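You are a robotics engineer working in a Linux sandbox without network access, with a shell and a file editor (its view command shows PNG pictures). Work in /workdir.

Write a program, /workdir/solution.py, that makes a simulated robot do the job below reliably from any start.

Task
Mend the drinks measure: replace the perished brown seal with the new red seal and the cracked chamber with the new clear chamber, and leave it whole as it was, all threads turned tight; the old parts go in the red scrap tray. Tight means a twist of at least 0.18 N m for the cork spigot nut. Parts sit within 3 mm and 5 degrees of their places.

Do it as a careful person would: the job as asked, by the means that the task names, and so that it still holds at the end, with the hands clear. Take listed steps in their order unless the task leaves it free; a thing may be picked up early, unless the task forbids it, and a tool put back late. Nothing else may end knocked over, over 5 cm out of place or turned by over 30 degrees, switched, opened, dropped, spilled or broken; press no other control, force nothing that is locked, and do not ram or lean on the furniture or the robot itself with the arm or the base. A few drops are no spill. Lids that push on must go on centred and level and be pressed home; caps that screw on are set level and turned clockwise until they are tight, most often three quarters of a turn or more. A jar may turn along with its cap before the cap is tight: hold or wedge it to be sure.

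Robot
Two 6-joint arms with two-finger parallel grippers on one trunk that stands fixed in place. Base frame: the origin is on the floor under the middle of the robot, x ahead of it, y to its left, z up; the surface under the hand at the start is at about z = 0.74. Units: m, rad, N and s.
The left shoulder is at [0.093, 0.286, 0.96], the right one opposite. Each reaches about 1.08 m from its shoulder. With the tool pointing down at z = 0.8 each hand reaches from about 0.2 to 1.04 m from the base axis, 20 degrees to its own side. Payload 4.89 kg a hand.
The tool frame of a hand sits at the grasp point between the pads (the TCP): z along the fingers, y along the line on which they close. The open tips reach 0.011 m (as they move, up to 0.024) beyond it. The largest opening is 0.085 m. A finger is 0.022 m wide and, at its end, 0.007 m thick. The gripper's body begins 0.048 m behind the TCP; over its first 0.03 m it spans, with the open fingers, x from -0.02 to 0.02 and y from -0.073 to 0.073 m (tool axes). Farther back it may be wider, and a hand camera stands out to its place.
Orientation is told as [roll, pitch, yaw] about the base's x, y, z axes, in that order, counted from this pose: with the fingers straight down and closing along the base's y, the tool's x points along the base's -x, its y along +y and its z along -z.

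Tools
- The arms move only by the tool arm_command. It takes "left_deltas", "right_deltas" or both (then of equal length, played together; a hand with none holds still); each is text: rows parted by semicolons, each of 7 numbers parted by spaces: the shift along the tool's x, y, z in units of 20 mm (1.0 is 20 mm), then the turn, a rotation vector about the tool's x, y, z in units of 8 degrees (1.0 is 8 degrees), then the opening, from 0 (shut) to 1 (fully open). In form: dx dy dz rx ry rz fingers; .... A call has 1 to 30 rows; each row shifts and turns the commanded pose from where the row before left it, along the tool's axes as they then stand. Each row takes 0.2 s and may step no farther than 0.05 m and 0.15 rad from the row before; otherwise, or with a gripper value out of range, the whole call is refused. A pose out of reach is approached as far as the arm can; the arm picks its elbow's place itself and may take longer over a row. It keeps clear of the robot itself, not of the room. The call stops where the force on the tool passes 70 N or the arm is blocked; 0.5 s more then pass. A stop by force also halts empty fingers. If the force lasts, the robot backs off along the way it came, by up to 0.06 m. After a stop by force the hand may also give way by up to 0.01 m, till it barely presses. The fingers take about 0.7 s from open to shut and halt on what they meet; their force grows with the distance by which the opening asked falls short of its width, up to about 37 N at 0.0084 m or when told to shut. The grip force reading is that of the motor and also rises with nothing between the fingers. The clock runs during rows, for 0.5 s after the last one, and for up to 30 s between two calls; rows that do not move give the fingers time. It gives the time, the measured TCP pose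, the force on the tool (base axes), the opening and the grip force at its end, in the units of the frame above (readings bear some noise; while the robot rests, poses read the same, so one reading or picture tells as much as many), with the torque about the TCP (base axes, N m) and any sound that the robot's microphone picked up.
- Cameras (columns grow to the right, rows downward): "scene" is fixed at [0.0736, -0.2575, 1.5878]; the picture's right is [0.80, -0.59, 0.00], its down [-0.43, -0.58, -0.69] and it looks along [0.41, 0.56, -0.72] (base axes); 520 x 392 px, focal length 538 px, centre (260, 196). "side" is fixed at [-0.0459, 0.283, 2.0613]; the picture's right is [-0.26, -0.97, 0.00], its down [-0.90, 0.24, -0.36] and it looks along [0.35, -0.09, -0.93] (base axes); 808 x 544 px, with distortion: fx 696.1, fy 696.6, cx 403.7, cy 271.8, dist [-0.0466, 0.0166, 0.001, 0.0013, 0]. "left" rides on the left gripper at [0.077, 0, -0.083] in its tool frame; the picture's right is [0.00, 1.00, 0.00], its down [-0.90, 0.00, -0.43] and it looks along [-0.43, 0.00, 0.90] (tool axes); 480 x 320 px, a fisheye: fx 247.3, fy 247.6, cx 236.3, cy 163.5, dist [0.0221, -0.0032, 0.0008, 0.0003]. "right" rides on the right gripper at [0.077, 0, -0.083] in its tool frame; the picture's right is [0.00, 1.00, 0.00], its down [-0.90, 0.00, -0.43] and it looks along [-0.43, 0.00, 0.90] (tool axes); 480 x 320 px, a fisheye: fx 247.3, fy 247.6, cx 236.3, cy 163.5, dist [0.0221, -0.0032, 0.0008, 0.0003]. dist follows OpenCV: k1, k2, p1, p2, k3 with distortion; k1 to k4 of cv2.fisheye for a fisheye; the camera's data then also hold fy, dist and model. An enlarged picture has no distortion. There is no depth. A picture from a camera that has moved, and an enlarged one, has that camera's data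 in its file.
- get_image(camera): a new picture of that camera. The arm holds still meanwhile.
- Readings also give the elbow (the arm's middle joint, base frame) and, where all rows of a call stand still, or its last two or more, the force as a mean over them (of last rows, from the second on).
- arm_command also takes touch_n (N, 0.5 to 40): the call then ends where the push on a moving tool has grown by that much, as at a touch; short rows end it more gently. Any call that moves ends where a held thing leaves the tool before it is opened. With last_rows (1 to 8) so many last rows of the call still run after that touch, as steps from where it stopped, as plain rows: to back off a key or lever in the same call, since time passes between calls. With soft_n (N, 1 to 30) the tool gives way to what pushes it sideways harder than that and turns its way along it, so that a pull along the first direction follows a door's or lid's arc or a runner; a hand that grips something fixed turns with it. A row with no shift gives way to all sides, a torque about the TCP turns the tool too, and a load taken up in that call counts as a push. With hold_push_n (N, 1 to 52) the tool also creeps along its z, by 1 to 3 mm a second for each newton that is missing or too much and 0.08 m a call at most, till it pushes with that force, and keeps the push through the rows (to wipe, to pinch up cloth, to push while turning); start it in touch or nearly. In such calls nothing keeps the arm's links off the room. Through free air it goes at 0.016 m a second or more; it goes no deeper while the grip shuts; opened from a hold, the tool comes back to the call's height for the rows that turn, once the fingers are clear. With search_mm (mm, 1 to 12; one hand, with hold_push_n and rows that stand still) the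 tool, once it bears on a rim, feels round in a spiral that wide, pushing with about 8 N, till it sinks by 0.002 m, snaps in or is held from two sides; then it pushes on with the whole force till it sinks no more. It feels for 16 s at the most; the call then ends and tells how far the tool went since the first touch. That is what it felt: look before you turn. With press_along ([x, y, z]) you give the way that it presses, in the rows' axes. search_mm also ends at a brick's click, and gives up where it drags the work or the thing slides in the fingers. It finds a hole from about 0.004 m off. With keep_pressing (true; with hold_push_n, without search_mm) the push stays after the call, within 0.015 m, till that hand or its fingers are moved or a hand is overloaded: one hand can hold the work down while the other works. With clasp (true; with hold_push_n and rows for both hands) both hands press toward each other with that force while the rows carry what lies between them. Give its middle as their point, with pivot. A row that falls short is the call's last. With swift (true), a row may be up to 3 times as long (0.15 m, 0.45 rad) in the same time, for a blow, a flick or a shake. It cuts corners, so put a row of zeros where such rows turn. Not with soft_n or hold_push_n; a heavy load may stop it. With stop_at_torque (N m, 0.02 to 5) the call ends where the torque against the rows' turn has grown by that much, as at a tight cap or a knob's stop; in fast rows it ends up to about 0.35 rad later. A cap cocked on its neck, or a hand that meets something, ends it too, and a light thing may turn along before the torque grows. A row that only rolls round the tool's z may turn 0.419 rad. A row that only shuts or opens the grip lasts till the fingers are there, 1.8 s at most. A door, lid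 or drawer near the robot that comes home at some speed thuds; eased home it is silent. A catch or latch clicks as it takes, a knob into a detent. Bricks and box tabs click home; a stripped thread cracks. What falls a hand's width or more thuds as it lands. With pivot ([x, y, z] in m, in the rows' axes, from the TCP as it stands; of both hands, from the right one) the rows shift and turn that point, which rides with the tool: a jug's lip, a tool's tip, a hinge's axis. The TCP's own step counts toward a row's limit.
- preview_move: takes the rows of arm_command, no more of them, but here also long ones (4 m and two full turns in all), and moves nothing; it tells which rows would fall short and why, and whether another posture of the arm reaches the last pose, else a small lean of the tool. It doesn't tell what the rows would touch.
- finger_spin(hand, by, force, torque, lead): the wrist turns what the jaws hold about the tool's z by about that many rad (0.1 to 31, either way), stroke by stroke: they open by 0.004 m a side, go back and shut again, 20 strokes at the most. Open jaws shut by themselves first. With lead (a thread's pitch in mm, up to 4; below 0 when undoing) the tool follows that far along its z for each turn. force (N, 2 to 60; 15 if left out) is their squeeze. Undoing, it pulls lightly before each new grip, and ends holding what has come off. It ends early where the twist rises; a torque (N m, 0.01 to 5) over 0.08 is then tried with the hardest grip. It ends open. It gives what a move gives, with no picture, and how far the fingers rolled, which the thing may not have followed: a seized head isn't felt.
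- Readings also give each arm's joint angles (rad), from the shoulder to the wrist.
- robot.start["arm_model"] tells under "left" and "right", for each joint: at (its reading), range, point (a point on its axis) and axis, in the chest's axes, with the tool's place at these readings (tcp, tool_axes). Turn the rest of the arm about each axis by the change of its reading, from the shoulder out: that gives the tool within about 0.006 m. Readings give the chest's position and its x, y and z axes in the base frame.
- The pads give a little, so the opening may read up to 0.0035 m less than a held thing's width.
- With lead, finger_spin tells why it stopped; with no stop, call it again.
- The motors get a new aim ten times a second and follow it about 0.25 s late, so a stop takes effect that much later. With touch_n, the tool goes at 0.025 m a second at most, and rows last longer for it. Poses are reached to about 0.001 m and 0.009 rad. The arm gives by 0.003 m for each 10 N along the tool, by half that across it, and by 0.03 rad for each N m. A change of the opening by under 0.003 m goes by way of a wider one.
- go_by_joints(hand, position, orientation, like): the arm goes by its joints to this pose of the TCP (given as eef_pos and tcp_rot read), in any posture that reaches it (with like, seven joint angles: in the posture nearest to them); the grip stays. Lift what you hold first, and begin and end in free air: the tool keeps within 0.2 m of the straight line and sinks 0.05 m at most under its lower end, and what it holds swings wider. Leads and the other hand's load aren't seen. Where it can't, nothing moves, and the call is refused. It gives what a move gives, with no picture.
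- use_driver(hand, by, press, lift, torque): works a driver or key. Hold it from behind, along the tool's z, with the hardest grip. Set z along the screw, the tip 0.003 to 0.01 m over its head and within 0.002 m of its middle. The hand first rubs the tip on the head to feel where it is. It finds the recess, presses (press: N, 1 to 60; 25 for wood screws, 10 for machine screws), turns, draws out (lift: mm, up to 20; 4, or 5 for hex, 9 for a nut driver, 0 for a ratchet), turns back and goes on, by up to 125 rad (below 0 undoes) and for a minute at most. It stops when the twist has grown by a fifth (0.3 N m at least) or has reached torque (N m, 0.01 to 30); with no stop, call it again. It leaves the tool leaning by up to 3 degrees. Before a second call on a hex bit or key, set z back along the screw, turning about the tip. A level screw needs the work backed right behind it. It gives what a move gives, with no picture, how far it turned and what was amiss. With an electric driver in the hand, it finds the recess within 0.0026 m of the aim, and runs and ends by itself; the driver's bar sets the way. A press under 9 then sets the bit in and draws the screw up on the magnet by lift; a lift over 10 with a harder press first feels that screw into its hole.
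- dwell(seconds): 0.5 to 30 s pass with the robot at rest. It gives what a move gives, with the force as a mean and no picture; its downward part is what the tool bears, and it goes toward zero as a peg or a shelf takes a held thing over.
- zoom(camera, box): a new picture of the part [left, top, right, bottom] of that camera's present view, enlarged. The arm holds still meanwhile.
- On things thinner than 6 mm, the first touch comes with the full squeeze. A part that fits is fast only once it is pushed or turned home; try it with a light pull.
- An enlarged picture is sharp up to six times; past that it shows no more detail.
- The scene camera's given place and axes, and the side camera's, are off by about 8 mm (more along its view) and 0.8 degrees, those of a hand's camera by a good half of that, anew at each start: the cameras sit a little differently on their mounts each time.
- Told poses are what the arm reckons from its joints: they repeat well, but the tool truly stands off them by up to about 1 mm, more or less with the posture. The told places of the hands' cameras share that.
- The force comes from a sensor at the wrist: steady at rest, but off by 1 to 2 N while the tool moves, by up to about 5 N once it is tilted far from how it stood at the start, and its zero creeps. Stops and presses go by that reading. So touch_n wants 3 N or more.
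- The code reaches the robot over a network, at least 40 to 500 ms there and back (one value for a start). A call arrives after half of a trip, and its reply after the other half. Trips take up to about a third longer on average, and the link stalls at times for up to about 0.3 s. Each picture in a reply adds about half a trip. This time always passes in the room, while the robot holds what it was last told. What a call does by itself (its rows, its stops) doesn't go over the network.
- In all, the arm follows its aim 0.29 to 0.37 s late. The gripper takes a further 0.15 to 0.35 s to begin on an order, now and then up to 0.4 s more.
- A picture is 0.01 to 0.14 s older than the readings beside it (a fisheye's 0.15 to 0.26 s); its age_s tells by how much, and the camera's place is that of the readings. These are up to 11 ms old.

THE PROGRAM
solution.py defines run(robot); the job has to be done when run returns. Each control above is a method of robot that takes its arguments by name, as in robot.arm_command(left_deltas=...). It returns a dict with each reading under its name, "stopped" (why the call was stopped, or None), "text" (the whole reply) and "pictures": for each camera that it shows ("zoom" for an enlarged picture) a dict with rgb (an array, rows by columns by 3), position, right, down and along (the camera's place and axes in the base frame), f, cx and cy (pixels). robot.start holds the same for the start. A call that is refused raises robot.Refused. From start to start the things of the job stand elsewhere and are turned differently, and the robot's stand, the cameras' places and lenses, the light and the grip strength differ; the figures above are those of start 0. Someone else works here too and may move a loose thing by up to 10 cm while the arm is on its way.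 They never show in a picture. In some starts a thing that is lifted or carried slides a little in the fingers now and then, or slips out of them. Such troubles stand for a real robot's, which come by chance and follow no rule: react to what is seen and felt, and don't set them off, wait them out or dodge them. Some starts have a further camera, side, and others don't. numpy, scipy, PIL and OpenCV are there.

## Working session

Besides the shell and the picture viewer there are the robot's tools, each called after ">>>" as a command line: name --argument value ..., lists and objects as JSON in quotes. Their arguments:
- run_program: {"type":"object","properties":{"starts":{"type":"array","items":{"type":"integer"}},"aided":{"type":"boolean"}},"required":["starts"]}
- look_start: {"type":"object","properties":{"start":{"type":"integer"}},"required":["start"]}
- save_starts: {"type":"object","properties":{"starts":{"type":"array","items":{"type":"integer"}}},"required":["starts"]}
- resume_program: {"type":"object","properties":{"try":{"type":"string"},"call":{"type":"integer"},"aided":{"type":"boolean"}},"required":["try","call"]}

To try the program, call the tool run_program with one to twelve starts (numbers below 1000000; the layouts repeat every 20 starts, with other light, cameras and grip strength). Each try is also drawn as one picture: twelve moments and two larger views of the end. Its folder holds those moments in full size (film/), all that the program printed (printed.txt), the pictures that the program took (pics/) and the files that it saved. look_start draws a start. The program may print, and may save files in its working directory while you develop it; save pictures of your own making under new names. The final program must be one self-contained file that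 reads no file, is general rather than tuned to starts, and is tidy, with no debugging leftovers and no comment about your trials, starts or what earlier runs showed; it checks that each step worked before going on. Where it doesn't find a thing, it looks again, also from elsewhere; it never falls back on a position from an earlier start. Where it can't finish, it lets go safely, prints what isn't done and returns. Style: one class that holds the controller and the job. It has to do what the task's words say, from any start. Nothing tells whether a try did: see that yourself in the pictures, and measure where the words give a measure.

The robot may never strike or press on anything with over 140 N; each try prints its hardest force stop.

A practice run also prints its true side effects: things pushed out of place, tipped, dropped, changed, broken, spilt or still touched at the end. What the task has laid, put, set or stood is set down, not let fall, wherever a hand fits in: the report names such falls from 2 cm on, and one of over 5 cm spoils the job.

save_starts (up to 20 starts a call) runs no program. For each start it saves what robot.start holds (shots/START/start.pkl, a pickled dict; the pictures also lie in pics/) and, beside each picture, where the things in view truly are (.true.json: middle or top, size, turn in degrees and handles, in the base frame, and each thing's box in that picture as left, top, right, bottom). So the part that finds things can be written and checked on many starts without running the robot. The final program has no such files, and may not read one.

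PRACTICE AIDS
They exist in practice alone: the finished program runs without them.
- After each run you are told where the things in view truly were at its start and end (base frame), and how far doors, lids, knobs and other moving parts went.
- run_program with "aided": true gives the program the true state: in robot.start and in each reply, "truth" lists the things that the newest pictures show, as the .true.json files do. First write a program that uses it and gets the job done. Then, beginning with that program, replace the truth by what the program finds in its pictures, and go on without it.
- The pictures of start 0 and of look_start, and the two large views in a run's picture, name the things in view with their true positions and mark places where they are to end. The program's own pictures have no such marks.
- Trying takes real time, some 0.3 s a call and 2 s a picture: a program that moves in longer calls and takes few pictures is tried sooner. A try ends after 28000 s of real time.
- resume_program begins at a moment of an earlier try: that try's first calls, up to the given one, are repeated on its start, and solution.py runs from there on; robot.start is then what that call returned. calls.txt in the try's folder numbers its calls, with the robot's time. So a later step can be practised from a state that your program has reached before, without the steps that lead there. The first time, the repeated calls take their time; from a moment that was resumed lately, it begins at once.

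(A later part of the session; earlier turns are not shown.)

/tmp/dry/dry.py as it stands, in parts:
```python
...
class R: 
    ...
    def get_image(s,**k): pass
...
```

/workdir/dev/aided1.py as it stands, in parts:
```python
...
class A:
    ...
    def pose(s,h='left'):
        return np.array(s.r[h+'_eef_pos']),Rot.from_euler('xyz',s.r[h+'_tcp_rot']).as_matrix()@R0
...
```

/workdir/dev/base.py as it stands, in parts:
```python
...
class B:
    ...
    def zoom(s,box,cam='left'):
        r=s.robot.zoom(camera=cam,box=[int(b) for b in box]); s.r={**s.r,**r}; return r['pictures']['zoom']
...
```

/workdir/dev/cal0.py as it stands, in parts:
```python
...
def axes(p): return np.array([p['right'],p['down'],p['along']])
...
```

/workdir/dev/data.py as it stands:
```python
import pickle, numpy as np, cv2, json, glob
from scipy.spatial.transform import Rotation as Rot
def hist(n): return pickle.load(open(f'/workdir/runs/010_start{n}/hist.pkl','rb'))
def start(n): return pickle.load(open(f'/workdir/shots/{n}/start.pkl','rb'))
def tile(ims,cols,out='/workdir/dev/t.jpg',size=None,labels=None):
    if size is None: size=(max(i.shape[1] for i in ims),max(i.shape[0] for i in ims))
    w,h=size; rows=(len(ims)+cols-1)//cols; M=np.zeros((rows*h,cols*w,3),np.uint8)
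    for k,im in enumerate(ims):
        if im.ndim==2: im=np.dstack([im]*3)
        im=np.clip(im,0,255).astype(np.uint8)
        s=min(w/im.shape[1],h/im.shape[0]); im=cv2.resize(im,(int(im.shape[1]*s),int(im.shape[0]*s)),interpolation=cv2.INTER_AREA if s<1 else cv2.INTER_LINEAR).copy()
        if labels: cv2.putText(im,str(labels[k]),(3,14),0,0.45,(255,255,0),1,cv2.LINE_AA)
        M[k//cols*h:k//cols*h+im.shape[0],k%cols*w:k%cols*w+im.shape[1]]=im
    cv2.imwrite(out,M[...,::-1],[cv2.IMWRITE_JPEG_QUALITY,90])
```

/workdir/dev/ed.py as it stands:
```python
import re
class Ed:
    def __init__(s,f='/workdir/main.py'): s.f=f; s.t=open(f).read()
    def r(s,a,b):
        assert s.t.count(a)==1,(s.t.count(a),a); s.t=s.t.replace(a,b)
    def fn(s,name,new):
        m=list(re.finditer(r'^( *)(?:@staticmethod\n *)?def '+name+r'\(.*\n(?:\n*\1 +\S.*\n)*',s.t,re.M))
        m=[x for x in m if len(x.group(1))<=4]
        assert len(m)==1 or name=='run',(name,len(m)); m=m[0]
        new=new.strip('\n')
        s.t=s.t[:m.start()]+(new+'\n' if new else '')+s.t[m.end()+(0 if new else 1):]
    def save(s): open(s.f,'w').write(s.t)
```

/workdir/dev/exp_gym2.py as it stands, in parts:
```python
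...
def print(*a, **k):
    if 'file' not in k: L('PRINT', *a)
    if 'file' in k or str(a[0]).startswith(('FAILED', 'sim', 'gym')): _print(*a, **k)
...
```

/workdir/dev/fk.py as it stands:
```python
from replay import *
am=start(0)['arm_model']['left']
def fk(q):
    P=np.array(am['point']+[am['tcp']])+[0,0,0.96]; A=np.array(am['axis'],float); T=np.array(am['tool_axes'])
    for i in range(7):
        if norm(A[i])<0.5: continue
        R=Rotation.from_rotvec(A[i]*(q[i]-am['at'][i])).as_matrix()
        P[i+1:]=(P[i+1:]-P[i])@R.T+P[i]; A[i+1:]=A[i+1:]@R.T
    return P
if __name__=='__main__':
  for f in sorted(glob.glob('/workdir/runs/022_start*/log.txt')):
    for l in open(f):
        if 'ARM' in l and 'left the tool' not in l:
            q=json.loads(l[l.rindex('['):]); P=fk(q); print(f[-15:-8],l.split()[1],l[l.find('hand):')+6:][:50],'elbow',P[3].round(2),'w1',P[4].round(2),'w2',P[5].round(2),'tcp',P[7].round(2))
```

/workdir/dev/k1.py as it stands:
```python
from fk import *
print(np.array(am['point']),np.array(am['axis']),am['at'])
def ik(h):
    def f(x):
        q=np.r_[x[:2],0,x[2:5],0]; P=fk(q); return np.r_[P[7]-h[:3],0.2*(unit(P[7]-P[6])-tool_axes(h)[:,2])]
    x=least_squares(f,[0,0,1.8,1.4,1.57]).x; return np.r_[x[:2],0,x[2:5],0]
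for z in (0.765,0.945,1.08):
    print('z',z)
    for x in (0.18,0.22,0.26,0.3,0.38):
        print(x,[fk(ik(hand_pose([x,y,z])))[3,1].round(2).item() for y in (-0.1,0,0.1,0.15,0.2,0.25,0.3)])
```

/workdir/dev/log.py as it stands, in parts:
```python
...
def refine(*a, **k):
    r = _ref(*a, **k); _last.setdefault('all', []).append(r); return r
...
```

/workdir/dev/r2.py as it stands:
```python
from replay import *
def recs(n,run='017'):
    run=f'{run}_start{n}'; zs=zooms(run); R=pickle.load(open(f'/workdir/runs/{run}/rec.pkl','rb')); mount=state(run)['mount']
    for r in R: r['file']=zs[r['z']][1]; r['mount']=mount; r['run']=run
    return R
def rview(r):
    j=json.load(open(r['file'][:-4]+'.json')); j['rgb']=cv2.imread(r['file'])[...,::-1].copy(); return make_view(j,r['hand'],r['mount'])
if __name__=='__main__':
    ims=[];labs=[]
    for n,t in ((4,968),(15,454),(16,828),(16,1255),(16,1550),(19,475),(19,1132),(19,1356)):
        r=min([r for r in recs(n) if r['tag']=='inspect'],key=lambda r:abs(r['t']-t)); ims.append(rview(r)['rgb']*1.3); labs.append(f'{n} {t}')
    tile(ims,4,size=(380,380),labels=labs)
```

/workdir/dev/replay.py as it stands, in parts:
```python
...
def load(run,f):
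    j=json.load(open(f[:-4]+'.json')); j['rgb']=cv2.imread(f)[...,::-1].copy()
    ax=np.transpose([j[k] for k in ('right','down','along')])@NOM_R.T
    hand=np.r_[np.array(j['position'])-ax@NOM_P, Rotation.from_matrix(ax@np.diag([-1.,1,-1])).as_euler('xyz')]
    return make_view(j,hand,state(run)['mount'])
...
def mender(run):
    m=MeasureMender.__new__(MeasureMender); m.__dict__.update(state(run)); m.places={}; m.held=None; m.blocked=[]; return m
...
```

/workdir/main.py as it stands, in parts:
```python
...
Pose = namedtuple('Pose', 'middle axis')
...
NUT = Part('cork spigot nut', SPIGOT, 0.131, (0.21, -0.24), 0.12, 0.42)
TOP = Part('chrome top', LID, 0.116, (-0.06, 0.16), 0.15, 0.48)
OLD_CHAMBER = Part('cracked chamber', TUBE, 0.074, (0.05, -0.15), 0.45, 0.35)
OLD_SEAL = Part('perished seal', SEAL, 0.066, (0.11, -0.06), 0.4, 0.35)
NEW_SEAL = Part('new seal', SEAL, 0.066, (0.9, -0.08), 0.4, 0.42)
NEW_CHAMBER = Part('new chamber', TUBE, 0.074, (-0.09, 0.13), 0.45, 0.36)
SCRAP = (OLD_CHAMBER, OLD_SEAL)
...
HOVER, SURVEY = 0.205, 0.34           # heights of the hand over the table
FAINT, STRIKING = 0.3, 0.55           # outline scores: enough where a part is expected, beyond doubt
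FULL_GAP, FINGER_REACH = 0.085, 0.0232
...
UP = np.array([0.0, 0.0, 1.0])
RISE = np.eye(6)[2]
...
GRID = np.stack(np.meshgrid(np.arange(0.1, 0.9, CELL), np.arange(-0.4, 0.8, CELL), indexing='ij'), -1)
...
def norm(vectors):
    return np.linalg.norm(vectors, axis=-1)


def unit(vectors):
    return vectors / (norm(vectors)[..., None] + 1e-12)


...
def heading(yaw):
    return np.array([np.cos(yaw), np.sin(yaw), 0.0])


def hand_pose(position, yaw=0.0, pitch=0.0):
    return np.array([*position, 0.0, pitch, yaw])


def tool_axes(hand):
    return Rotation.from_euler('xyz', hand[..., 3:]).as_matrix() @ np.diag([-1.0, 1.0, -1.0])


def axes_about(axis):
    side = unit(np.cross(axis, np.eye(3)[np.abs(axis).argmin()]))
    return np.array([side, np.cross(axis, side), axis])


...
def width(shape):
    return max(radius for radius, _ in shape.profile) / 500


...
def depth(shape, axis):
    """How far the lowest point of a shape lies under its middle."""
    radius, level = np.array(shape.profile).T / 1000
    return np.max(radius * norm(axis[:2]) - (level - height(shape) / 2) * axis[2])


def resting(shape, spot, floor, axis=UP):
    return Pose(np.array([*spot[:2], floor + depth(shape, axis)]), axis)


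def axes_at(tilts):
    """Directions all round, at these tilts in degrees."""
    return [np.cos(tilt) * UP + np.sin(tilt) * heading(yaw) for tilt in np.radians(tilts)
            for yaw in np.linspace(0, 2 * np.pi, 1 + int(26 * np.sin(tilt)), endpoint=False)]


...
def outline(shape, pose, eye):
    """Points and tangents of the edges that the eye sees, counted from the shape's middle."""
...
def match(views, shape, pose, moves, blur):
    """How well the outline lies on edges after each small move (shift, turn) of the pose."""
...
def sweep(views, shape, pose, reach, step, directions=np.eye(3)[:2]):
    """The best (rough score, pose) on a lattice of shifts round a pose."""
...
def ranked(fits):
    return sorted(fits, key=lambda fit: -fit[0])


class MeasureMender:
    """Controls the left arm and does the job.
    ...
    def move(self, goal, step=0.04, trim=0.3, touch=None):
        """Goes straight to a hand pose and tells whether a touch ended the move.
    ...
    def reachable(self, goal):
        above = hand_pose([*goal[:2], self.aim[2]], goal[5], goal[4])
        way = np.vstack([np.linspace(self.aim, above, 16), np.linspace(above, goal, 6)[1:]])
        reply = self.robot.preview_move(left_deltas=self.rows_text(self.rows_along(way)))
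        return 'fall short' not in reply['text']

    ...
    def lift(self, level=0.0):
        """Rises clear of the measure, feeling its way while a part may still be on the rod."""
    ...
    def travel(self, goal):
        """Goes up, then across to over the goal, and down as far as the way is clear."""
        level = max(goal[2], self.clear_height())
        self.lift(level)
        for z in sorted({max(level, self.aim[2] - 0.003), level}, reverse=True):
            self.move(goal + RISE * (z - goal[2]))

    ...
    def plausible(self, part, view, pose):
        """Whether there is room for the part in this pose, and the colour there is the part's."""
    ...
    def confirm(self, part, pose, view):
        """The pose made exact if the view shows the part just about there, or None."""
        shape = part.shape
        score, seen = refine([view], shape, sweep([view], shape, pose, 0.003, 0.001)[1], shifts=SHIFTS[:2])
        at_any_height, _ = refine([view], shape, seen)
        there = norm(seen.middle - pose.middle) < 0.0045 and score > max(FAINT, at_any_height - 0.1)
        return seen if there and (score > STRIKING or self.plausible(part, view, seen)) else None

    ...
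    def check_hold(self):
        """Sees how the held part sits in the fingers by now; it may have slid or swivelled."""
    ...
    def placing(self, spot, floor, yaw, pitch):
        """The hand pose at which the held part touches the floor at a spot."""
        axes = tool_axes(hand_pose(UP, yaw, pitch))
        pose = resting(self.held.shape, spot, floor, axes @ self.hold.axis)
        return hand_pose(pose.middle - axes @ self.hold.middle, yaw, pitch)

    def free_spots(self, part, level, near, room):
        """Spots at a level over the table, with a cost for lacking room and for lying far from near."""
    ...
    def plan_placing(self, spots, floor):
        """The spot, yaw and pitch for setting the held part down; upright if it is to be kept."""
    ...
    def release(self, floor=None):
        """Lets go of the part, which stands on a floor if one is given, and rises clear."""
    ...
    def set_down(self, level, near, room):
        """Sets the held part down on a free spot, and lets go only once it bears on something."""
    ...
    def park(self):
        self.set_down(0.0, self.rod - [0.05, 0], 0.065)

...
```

>>> run_program --starts '[26]' --aided true

```text
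start 26: the program ran to its end; ended at 16 s after 9 calls; force stops 0; side effects: none; picture: runs/027_start26/film.png
truly, at the start (base frame, m): new red seal middle [0.356, 0.2, 0.747], turned -159.0 degrees; new clear chamber middle [0.331, 0.301, 0.764], turned 23.0 degrees; chrome chamber top middle [0.452, 0.26, 0.863], turned -90.0 degrees; cork spigot nut middle [0.452, 0.26, 0.891], turned -90.0 degrees; perished brown seal middle [0.452, 0.26, 0.813], turned -90.0 degrees; cracked chamber middle [0.452, 0.26, 0.838], turned -90.0 degrees; red scrap tray top [0.387, 0.432, 0.744], turned -71.0 degrees; black thumb nut middle [0.402, 0.0, 0.747], turned -90.0 degrees; yellow cup peg middle [0.302, -0.013, 0.774], turned -90.0 degrees; black thumb nut middle [0.402, -0.052, 0.747], turned -90.0 degrees; yellow cup peg middle [0.302, -0.045, 0.774], turned -90.0 degrees; blue trolley deck middle [0.507, -0.08, 0.752], turned -93.0 degrees; yellow cup peg middle [0.302, -0.077, 0.774], turned -90.0 degrees; black thumb nut middle [0.402, -0.104, 0.747], turned -90.0 degrees; red scrap tray middle [0.387, 0.432, 0.752], turned -71.0 degrees; small wooden peg block middle [0.302, -0.045, 0.747], turned -90.0 degrees
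truly, at the end (base frame, m): new red seal middle [0.356, 0.2, 0.747], turned -159.0 degrees; new clear chamber middle [0.331, 0.301, 0.764], turned 23.0 degrees; chrome chamber top middle [0.452, 0.26, 0.863], turned -90.0 degrees; cork spigot nut middle [0.452, 0.26, 0.891], turned -90.0 degrees; perished brown seal middle [0.452, 0.26, 0.813], turned -90.0 degrees; cracked chamber middle [0.452, 0.26, 0.838], turned -90.0 degrees; red scrap tray top [0.387, 0.432, 0.744], turned -71.0 degrees; black thumb nut middle [0.402, 0.0, 0.747], turned -90.0 degrees; yellow cup peg middle [0.302, -0.013, 0.774], turned -90.0 degrees; black thumb nut middle [0.402, -0.052, 0.747], turned -90.0 degrees; yellow cup peg middle [0.302, -0.045, 0.774], turned -90.0 degrees; small wooden peg block middle [0.302, -0.045, 0.747], turned -90.0 degrees; yellow cup peg middle [0.302, -0.077, 0.774], turned -90.0 degrees; black thumb nut middle [0.402, -0.104, 0.747], turned -90.0 degrees; blue trolley deck middle [0.507, -0.08, 0.752], turned -93.0 degrees; red scrap tray middle [0.387, 0.432, 0.752], turned -71.0 degrees
False
[ 0.397  0.141  0.806  0.005 -0.799 -0.255] [ 1.  -2.7 -2.2] [0.473, 0.698, 0.0, 2.665, 4.15, 1.731, 0.154] ['time: 12.2']
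False
[ 0.397  0.141  0.771  0.005 -0.801 -0.255] [ 0.8 -3.  -2.3] [0.473, 0.86, 0.0, 2.634, 4.281, 1.731, 0.154] ['time: 14.7']
the arm fell short
[ 0.397  0.14   0.765  0.003 -0.801 -0.253] [ 1.3 -3.1 -0.9] [0.473, 0.892, 0.0, 2.625, 4.306, 1.731, 0.154] ['time: 16.1', "left hand out of reach, approached as far as the arm can: row 3 (row 3: the arm would meet the robot's body; short by 0.004 m and 0.0 rad)"]
```

```bash
cd /workdir && cat > solution.py <<'E'
import numpy as np
from scipy.spatial.transform import Rotation
def show(r): print([l for l in r['text'].split('\n') if not l.startswith(('right_', 'chest', 'truth'))])
def run(robot):
    show(robot.start)
    R = Rotation.from_euler('xyz', robot.start['left_tcp_rot']).as_matrix() @ np.diag([-1., 1, -1])
    d = np.array([0, 0, -0.1]) @ R
    row = '%.4f %.4f %.4f 0 0 0 0' % tuple(d)
    show(robot.arm_command(left_deltas='; '.join([row] * 16 + ['0 0 0 0 0 0 0'] * 2), touch_n=3))
    robot.get_image(camera='scene'); robot.zoom(camera='left', box=[160, 120, 320, 280])
E
```

```text
(no output)
```

>>> resume_program --try "024_start26" --call 526 --aided true

```text
start 26: the program ran to its end; ended at 874 s after 3 calls; force stops 0; side effects: dm nut is still touched; picture: runs/028_start26/film.png
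truly, at the start (base frame, m): new red seal middle [0.356, 0.2, 0.747], turned -159.0 degrees; new clear chamber middle [0.331, 0.301, 0.764], turned 23.0 degrees; chrome chamber top middle [0.452, 0.26, 0.863], turned -90.0 degrees; cork spigot nut middle [0.452, 0.26, 0.891], turned -90.0 degrees; perished brown seal middle [0.452, 0.26, 0.813], turned -90.0 degrees; cracked chamber middle [0.452, 0.26, 0.838], turned -90.0 degrees; red scrap tray top [0.387, 0.432, 0.744], turned -71.0 degrees; black thumb nut middle [0.402, 0.0, 0.747], turned -90.0 degrees; yellow cup peg middle [0.302, -0.013, 0.774], turned -90.0 degrees; black thumb nut middle [0.402, -0.052, 0.747], turned -90.0 degrees; yellow cup peg middle [0.302, -0.045, 0.774], turned -90.0 degrees; blue trolley deck middle [0.507, -0.08, 0.752], turned -93.0 degrees; yellow cup peg middle [0.302, -0.077, 0.774], turned -90.0 degrees; black thumb nut middle [0.402, -0.104, 0.747], turned -90.0 degrees; red scrap tray middle [0.387, 0.432, 0.752], turned -71.0 degrees; small wooden peg block middle [0.302, -0.045, 0.747], turned -90.0 degrees
truly, at the end (base frame, m): new red seal middle [0.357, 0.198, 0.747], turned 135.0 degrees; new clear chamber middle [0.352, 0.291, 0.764], turned 86.0 degrees; chrome chamber top middle [0.277, 0.233, 0.747], turned -90.0 degrees; cork spigot nut middle [0.418, 0.136, 0.764], turned 85.0 degrees; perished brown seal middle [0.363, 0.416, 0.751], turned -105.0 degrees; cracked chamber middle [0.416, 0.443, 0.768], turned -90.0 degrees; red scrap tray top [0.386, 0.432, 0.744], turned -72.0 degrees; black thumb nut middle [0.402, 0.0, 0.747], turned -90.0 degrees; yellow cup peg middle [0.302, -0.013, 0.774], turned -90.0 degrees; black thumb nut middle [0.402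, -0.052, 0.747], turned -90.0 degrees; yellow cup peg middle [0.302, -0.045, 0.774], turned -90.0 degrees; small wooden peg block middle [0.302, -0.045, 0.747], turned -90.0 degrees; yellow cup peg middle [0.302, -0.077, 0.774], turned -90.0 degrees; black thumb nut middle [0.402, -0.104, 0.747], turned -90.0 degrees; blue trolley deck middle [0.507, -0.08, 0.752], turned -93.0 degrees; red scrap tray middle [0.386, 0.432, 0.752], turned -72.0 degrees
['time: 869.7', 'left_eef_pos: [0.3966, 0.1414, 0.7715]', 'left_tcp_rot: [-0.005, -0.798, -0.244]', 'left_wrist_force: [2.2, -2.3, -2.5]', 'left_mean force: [1.93, -2.34, -2.72]', 'left_torque: [0.2, -0.04, 0.16]', 'left_finger_gap: 0.0273', 'left_grasp_force: 36.9', 'left_joint angles: [0.469, 0.859, 0.0, 2.635, 4.281, 1.726, 0.159]', 'left_elbow: [0.3441, 0.268, 1.2381]', "left joints allow a turn about the tool's z of: [3.142, -2.793]"]
['time: 874.0', 'left_eef_pos: [0.3963, 0.1413, 0.7654]', 'left_tcp_rot: [-0.005, -0.799, -0.244]', 'left_wrist_force: [2.3, -2.2, -0.1]', 'left_mean force: [2.13, -2.28, -0.04]', 'left_torque: [0.18, -0.15, 0.16]', 'left_finger_gap: 0.0273', 'left_grasp_force: 37.0', 'left_joint angles: [0.469, 0.89, 0.0, 2.628, 4.306, 1.728, 0.159]', 'left_elbow: [0.351, 0.2639, 1.2279]', "left joints allow a turn about the tool's z of: [3.142, -2.793]"]
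```

```bash
cd /workdir && python3 - <<'E'
import sys; sys.path.insert(0,'dev')
from ed import Ed
e=Ed()
e.fn('crowding','''    def wrist_joints(self, hand):
        """Where the wrist's three joints are at a hand pose; the last one ends the forearm."""
        along = tool_axes(hand)[:, 2]
        first = hand[:3] - 0.25 * along
        dx, dy = first[:2] - self.base
        left = heading(np.arctan2(dy, dx) + np.arccos(-0.138 / max(np.hypot(dx, dy), 0.2)))
        return np.cumsum([first, 0.1 * unit(np.cross(left, along)), 0.127 * left], axis=0)

    def crowding(self, hand):
        """The step that a hand pose lacks for the arm to be clear of its own base and of the wall."""
        wrist, _, forearm = self.wrist_joints(hand)
        outward = wrist[:2] - self.base
        from_base = np.interp(hand[2] - self.table, [0.025, HOVER], [0.28, 0.21]) - norm(outward)
        # The elbow swings back toward the wall as the wrist comes near the trunk.
        ahead, right = np.maximum([wrist[2] - hand[2] - wrist[0], forearm[1] + 0.075 - self.wall], 0)
        return unit(outward) * max(from_base, 0) + [ahead, -right]
''')
e.r('''        way = np.vstack([np.linspace(self.aim, above, 16), np.linspace(above, goal, 6)[1:]])''',
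'''        way = np.vstack([np.linspace(self.aim, above, 16), np.linspace(above, goal - RISE * 0.006, 6)[1:]])''')
e.r('''    """Points that fill the fingers, the gripper, its camera and the wrist, in tool axes."""
    inner = gap / 2
    boxes = [(-0.011, 0.011, inner, inner + 0.007, 0.015, FINGER_REACH - 0.001),
''','''    """Points that fill the fingers as they shut, the gripper, its camera and the wrist, in tool axes."""
    inner = gap / 2
    boxes = [(-0.011, 0.011, inner - 0.005, inner + 0.007, 0.015, FINGER_REACH - 0.001),
''')
e.r('''        self.failed = []                  # hand poses at which the present step has failed
''','''        self.chosen = self.aim            # the hand pose that was planned last
        self.failed = []                  # hand poses at which the present step has failed
        self.misses = 0                   # attempts at a grasp since the last good one
''')
e.r('''            body = hand[:3] + points @ tool_axes(hand).T
''','''            joints = self.wrist_joints(hand)[:, None] + BALL
            body = np.vstack([hand[:3] + points @ tool_axes(hand).T, *joints])
''')
e.r('''            if self.reachable(hand):
                return hand
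        self.failed.append(self.aim)
''','''            if self.reachable(hand):
                self.chosen = hand
                return hand
''')
e.r('''SHIFTS = np.eye(6)[:3]
''','''SHIFTS = np.eye(6)[:3]
BALL = 0.05 * np.array(list(itertools.product((-1, 0, 1), repeat=3)))
''')
e.r('''        """Comes down to a hand pose with the fingers at a gap; it counts as failed until told otherwise."""
        self.failed.append(goal)
''','''        """Comes down to a hand pose with the fingers at a gap."""
''')
e.r('''        if len(self.failed) % 3 == 2 and pose.middle[2] < self.table + 0.05:
''','''        self.misses += 1
        if self.misses > 2 and self.misses % 2 and pose.middle[2] < self.table + 0.05:
''')
e.r('''        if len(self.failed) < 3 and not self.confirm(''','''        if self.misses % 3 and not self.confirm(''')
e.r('''        if abs(self.reading['left_finger_gap'] - width(shape)) > 0.003:''','''        if not -0.0035 < self.reading['left_finger_gap'] - width(shape) < 0.001:''')
e.r('''        self.failed.pop()
        hand = self.hand()
''','''        self.misses = 0
        hand = self.hand()
''')
e.fn('set_down','''    def set_down(self, level, near, room):
        """Sets the held part down on a free spot, and lets go only once it bears on something."""
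        floor = self.table + level
        for _ in range(3):
            self.lift()
            self.check_hold()
            spot, yaw, pitch = self.plan_placing(self.free_spots(self.held, level, near, room), floor)
            self.travel(self.placing(spot, floor, yaw, pitch))
            self.check_hold()
            goal = self.placing(spot, floor, yaw, pitch)
            self.move(goal + RISE * 0.04)
            if not self.move(goal + RISE * 0.006, step=0.005, touch=4):
                self.move(goal - RISE * 0.025, step=0.002, touch=3)
            early = self.hand()[2] - goal[2]
            if early < 0.005:
                break
            self.clutter |= norm(GRID - spot) < 0.02
        self.release(floor if abs(early) < 0.005 else None)
''')
e.r('''                if self.held:
                    self.lift()
                    self.park()
                if part in SCRAP:''','''                if self.held:
                    self.park()
                if part in SCRAP:''')
e.r('''                if self.held:
                    self.lift()
                    self.park()
                self.lift(self.table + SURVEY)''','''                if self.held:
                    self.park()
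                self.lift(self.table + SURVEY)''')
e.r('''                print(f'{part.name}: {mishap}')
''','''                print(f'{part.name}: {mishap}')
                self.failed.append(self.chosen)
''')
e.r('''                print(f'withdrawing: {mishap}')
''','''                print(f'withdrawing: {mishap}')
                self.failed.append(self.chosen)
''')
e.r('''        at_any_height, _ = refine([view], shape, seen)
        there = norm(seen.middle - pose.middle) < 0.0045 and score > max(FAINT, at_any_height - 0.1)
''','''        at_any_height, freed = refine([view], shape, seen)
        if at_any_height > score + 0.1:
            score, seen = at_any_height, freed
        there = norm(seen.middle - pose.middle) < 0.0045 and score > FAINT
''')
e.save()
E
cd dev; cat > k2.py <<'E'
from k1f import *
m=MeasureMender.__new__(MeasureMender); m.base=np.array([.06,.42]); m.table=.74; m.wall=0.593
rng=np.random.default_rng(0); out=[]
while len(out)<300:
    h=hand_pose([rng.uniform(.15,.6),rng.uniform(-.1,.55),rng.choice([.945,1.01])],rng.uniform(-2,2),rng.choice([0,rng.uniform(-.8,1.1)]))
    if h[4]==0 and rng.random()<.3: h[2]=1.08
    if norm(m.crowding(h))>0: continue
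    P=fk(ik(h))
    if norm(P[7]-h[:3])<0.003: out.append((P[3,1],P[4,1],norm(m.wrist_joints(h)[2]-P[4]),*h))
out=np.array(out); print(out[np.argsort(-out[:,0])[:4]]); print(out[np.argsort(-out[:,1])[:2]]); print(np.percentile(out[:,2],[50,90,99]))
E
sed -n '1p;3,6p' k1.py > k1f.py; python3 k2.py
```

```text
[[ 0.4997  0.3766  0.008   0.1659  0.3829  1.01    0.     -0.732   1.8605]
 [ 0.4939  0.338   0.0082  0.2727  0.1816  1.08    0.      0.      1.9665]
 [ 0.4917  0.2616  0.0081  0.2705  0.1     1.08    0.      0.     -0.9428]
 [ 0.4893  0.3467  0.008   0.2926  0.2443  1.01    0.     -0.2423  1.1429]]
[[ 0.4157  0.5177  0.008   0.5741  0.4215  1.08    0.      0.     -1.5023]
 [ 0.393   0.5171  0.0081  0.4667  0.4337  0.945   0.      0.0058  1.3752]]
[0.008  0.0086 0.0103]
```

```bash
cd /workdir && python3 - <<'E'
import sys; sys.path.insert(0,'dev')
from ed import Ed
e=Ed()
e.r('''        self.failed = []
        for _ in range(12):''','''        self.failed, self.misses = [], 0
        for _ in range(12):''')
e.save()
E
nproc; cd dev; cat > fits.py <<'E'
from r2 import *
from multiprocessing import Pool
cv2.setNumThreads(1)
PARTS={p.name:p for p in (NUT,TOP,OLD_CHAMBER,OLD_SEAL,NEW_SEAL,NEW_CHAMBER)}
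WORD = {NUT: 'spigot', TOP: 'chrome', OLD_CHAMBER: 'cracked', OLD_SEAL: 'perished', NEW_SEAL: 'new red', NEW_CHAMBER: 'new clear'}
def job(a):
    run,n=a; R=recs(n,run); out=[]
    L=[(int(m[1]),m[2]) for l in open(f'/workdir/runs/{run}_start{n}/log.txt') if (m:=re.match(r't=(\d+) inspect ([a-z ]+) \[',l))]
    last={}
    for t,name in L:
        i=[k for k,r in enumerate(R) if abs(r['t']-t)<0.6 and r['half']==0.06]
        if not i: continue
        a,b=R[i[-1]-1],R[i[-1]]; part=PARTS[name]
        tr=next((x for x in b['truth'] if WORD[part] in x['name']),None)
        if a['half']!=0.06: continue
        key=(tuple(np.round(b['point'],2)),)
        if last.get(name)==key: continue
        last[name]=key
        m=mender(b['run']); m.places={PARTS[k]:Pose(*v) for k,v in b['places'].items()}
        views=[rview(a),rview(b)]; shape=part.shape
        g=m.places.get(part); guess=g if g is not None and norm(g.middle-b['point'])<1e-4 else resting(shape,b['point'],m.table)
        floor = guess.middle[2] - depth(shape, guess.axis)
        rough = ranked(sweep(views, shape, resting(shape, guess.middle, floor, axis), 0.021, 0.003) for axis in axes_at(range(0, 91 if shape.clear else 181, 15)))
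        level_ones = [pose for _, pose in rough if abs(pose.axis[2]) > 0.999]
        fits = [(*refine(views, shape, pose), True) for pose in level_ones]
        fits += [(*refine(views, shape, pose, axes_about(pose.axis)[:2]), False) for pose in level_ones + [pose for _, pose in rough[:8]]]
        out.append(dict(id=(run,n,t),name=name,truth=tr and (tr['centre'],tr['tilt']),point=b['point'],table=m.table,fits=[(s,tuple(p),lv,len(outline(shape,p,views[0]['eye'])[0]),m.plausible(part,views[0],p)) for s,p,lv in fits]))
    return out
if __name__=='__main__':
    jobs=[('022',n) for n in (21,24,26,32,33,36)]+[('024',n) for n in (21,24,26,32,33)]
    with Pool(4) as p: res=sum(p.map(job,jobs),[])
    pickle.dump(res,open('fits.pkl','wb')); print(len(res))
E
time OMP_NUM_THREADS=1 python3 fits.py
```

```text
2
346
real	6m56.062s
user	13m36.063s
sys	0m2.385s
```

```bash
cd /workdir/dev; cat > fits2.py <<'E'
from replay import *
PARTS={p.name:p for p in (NUT,TOP,OLD_CHAMBER,OLD_SEAL,NEW_SEAL,NEW_CHAMBER)}
res=pickle.load(open('fits.pkl','rb'))
def tilt(ax): return np.degrees(np.arccos(np.clip(ax[2],-1,1)))
def ev(rule,show=False):
    good=bad=miss=fp=tn=0
    for r in res:
        part=PARTS[r['name']]; tr=r['truth']
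        c=[(rule(part,s,Pose(*p),lv,n,r),s,Pose(*p)) for s,p,lv,n,pl in r['fits'] if pl and s>part.sure]
        there=tr and norm((tr[0]-r['point'])[:2])<0.022
        if not c:
            miss+=bool(there); tn+=not there
            if show and there: print('miss',r['id'],r['name'],tr,round(max(f[0] for f in r['fits']),2))
            continue
        _,s,p=max(c,key=lambda x:x[0]); t=tilt(p.axis)
        ok=tr and norm(p.middle-tr[0])<0.0035 and (abs(t-tr[1])<6 or part.shape.clear and abs(180-t-tr[1])<6)
        near=tr and norm(p.middle-tr[0])<0.012
        good+=bool(ok); bad+=bool(near and not ok); fp+=not near
        if show and not ok: print('bad' if near else 'far',r['id'],r['name'],p.middle.round(3),round(t),round(s,2),tr,'level',[round(f[0],2) for f in r['fits'] if f[2]])
    return dict(good=good,bad=bad,miss=miss,far=fp,tn=tn)
if __name__=='__main__':
    print(ev(lambda part,s,p,lv,n,r:(s-(0.2 if lv else 0.23))*n,True))
    for d in (0.23,0.26,0.3):
        for e in (0,0.04,0.08):
            print(d,e,ev(lambda part,s,p,lv,n,r:(s-(0.2 if lv else d+e*(min(abs(tilt(p.axis)-x) for x in part.shape.rests)>6)))*n))
E
python3 fits2.py | cut -c1-170
```

```text
bad ('022', 21, 730) new seal [0.505 0.269 0.754] 139 0.45 ([0.51, 0.26, 0.752], 161) level [np.float64(0.13), np.float64(0.12)]
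miss ('022', 21, 1302) cracked chamber ([0.461, 0.209, 0.83], 0) 0.28
miss ('022', 21, 1335) cracked chamber ([0.461, 0.209, 0.83], 0) 0.28
miss ('022', 24, 1330) cork spigot nut ([0.362, 0.034, 0.752], 102) 0.43
bad ('022', 24, 1353) cork spigot nut [0.363 0.032 0.757] 128 0.44 ([0.362, 0.034, 0.752], 102) level [np.float64(0.39), np.float64(0.31)]
far ('022', 33, 927) chrome top [0.25  0.33  0.747] 0 0.7 ([0.3, 0.169, 0.747], 0) level [np.float64(0.7), np.float64(0.36)]
far ('022', 33, 1084) cracked chamber [0.553 0.129 0.764] 0 0.6 ([0.383, 0.347, 0.768], 0) level [np.float64(0.6)]
far ('022', 33, 1203) perished seal [0.241 0.365 0.746] 0 0.61 ([0.33, 0.323, 0.751], 0) level [np.float64(0.65), np.float64(0.61)]
far ('022', 33, 1314) cork spigot nut [0.538 0.193 0.76 ] 0 0.77 ([0.355, 0.099, 0.76], 0) level [np.float64(0.77), np.float64(0.38)]
far ('022', 33, 1571) chrome top [0.513 0.022 0.747] 0 0.78 ([0.462, 0.112, 0.753], 180) level [np.float64(0.78), np.float64(0.39)]
far ('022', 33, 1613) chrome top [0.307 0.152 0.746] 0 0.74 ([0.462, 0.112, 0.753], 180) level [np.float64(0.74), np.float64(0.38)]
far ('022', 36, 541) new seal [0.33  0.11  0.755] 139 0.43 ([0.357, -1.132, 0.022], 90) level [np.float64(0.24), np.float64(0.25)]
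far ('022', 36, 590) new seal [0.426 0.107 0.759] 68 0.45 ([0.357, -1.132, 0.022], 90) level [np.float64(0.22), np.float64(0.15)]
far ('022', 36, 633) new seal [0.423 0.109 0.761] 73 0.44 ([0.357, -1.132, 0.022], 90) level [np.float64(0.19), np.float64(0.15)]
far ('022', 36, 668) new seal [0.423 0.107 0.765] 70 0.43 ([0.357, -1.132, 0.022], 90) level [np.float64(0.21), np.float64(0.15)]
miss ('024', 21, 429) cork spigot nut ([0.28, 0.13, 0.752], 102) 0.37
far ('024', 24, 2502) perished seal [0.414 0.317 0.751] 180 0.91 ([0.395, 0.333, 0.751], 0) level [np.float64(0.91), np.float64(0.43)]
far ('024', 32, 452) cork spigot nut [0.192 0.147 0.76 ] 78 0.44 ([0.124, 0.216, 0.022], 9) level [np.float64(0.09), np.float64(0.06)]
miss ('024', 32, 1335) new seal ([0.352, 0.154, 0.762], 66) 0.3
miss ('024', 33, 629) new chamber ([0.447, 0.164, 0.83], 0) 0.22
miss ('024', 33, 655) new chamber ([0.447, 0.164, 0.83], 0) 0.21
bad ('024', 33, 1637) new chamber [0.4   0.043 0.764] 0 0.67 ([0.395, 0.045, 0.768], 169) level [np.float64(0.67)]
{'good': 224, 'bad': 3, 'miss': 7, 'far': 12, 'tn': 100}
0.23 0 {'good': 224, 'bad': 3, 'miss': 7, 'far': 12, 'tn': 100}
0.23 0.04 {'good': 223, 'bad': 4, 'miss': 7, 'far': 12, 'tn': 100}
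0.23 0.08 {'good': 223, 'bad': 4, 'miss': 7, 'far': 12, 'tn': 100}
0.26 0 {'good': 223, 'bad': 4, 'miss': 7, 'far': 12, 'tn': 100}
0.26 0.04 {'good': 223, 'bad': 4, 'miss': 7, 'far': 12, 'tn': 100}
0.26 0.08 {'good': 223, 'bad': 4, 'miss': 7, 'far': 12, 'tn': 100}
0.3 0 {'good': 223, 'bad': 4, 'miss': 7, 'far': 12, 'tn': 100}
0.3 0.04 {'good': 223, 'bad': 4, 'miss': 7, 'far': 12, 'tn': 100}
0.3 0.08 {'good': 223, 'bad': 4, 'miss': 7, 'far': 12, 'tn': 100}
```

```bash
cd /workdir/dev; cat > fits3.py <<'E'
from fits2 import *
odd=[]
for r in res:
    part=PARTS[r['name']]
    r['fits0']=r['fits']
for extra in (0.05,0.1,0.15):
    for r in res:
        part=PARTS[r['name']]
        def off(p):
            t=tilt(p[1]); t=min(t,180-t) if part.shape.clear else t
            return min(abs(t-x) for x in part.shape.rests)
        r['fits']=[f for f in r['fits0'] if off(f[1])<12 or f[0]>part.sure+extra]
    print(extra,ev(lambda part,s,p,lv,n,r:(s-(0.2 if lv else 0.23))*n))
E
python3 fits3.py
```

```text
0.05 {'good': 224, 'bad': 1, 'miss': 8, 'far': 7, 'tn': 106}
0.1 {'good': 223, 'bad': 1, 'miss': 9, 'far': 7, 'tn': 106}
0.15 {'good': 223, 'bad': 1, 'miss': 9, 'far': 7, 'tn': 106}
```

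```bash
cd /workdir && python3 - <<'E'
import sys; sys.path.insert(0,'dev')
from ed import Ed
e=Ed()
e.r('''             (0, 90), 27, True)''','''             (0, 90, 180), 27, True)''')
e.r('''def axes_at(tilts):''','''def propped(shape, pose):
    """Whether a shape can only lie like this by leaning on something."""
    return np.abs(np.degrees(np.arccos(np.clip(pose.axis[2], -1, 1))) - shape.rests).min() > 12


def axes_at(tilts):''')
e.r('''        fits = [((score - doubt) * len(outline(shape, pose, views[0]['eye'])[0]), pose)
                for score, pose, doubt in fits if score > part.sure and self.plausible(part, views[0], pose)]
''','''        fits = [((score - doubt) * len(outline(shape, pose, views[0]['eye'])[0]), pose) for score, pose, doubt in fits
                if score > part.sure + 0.06 * propped(shape, pose) and self.plausible(part, views[0], pose)]
''')
e.r('''        """Gives the part's pose; one look will do if it is where it was and nothing has gone wrong."""
        pose = None
        if part in self.places and not self.failed:
''','''        """Gives the part's pose; one look will do if it stands where it stood and nothing has gone wrong."""
        pose = None
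        if part in self.places and abs(self.places[part].axis[2]) > 0.9999 and not self.failed:
''')
e.r('''        pose = Pose(hand[:3] + tool_axes(hand) @ self.hold.middle, tool_axes(hand) @ self.hold.axis)
        self.places[part] = resting(part.shape, pose.middle, floor, pose.axis) if floor else pose
''','''        middle, axis = hand[:3] + tool_axes(hand) @ self.hold.middle, tool_axes(hand) @ self.hold.axis
        settled = UP * np.sign(axis[2]) if abs(axis[2]) > 0.97 else axis
        self.places[part] = resting(part.shape, middle, floor, settled) if floor else Pose(middle, axis)
''')
e.save()
E
cat main.py dev/log.py > solution.py; python3 -c "import solution"; rm -f log.txt; awk 'length>120' main.py
```

```text
(no output)
```

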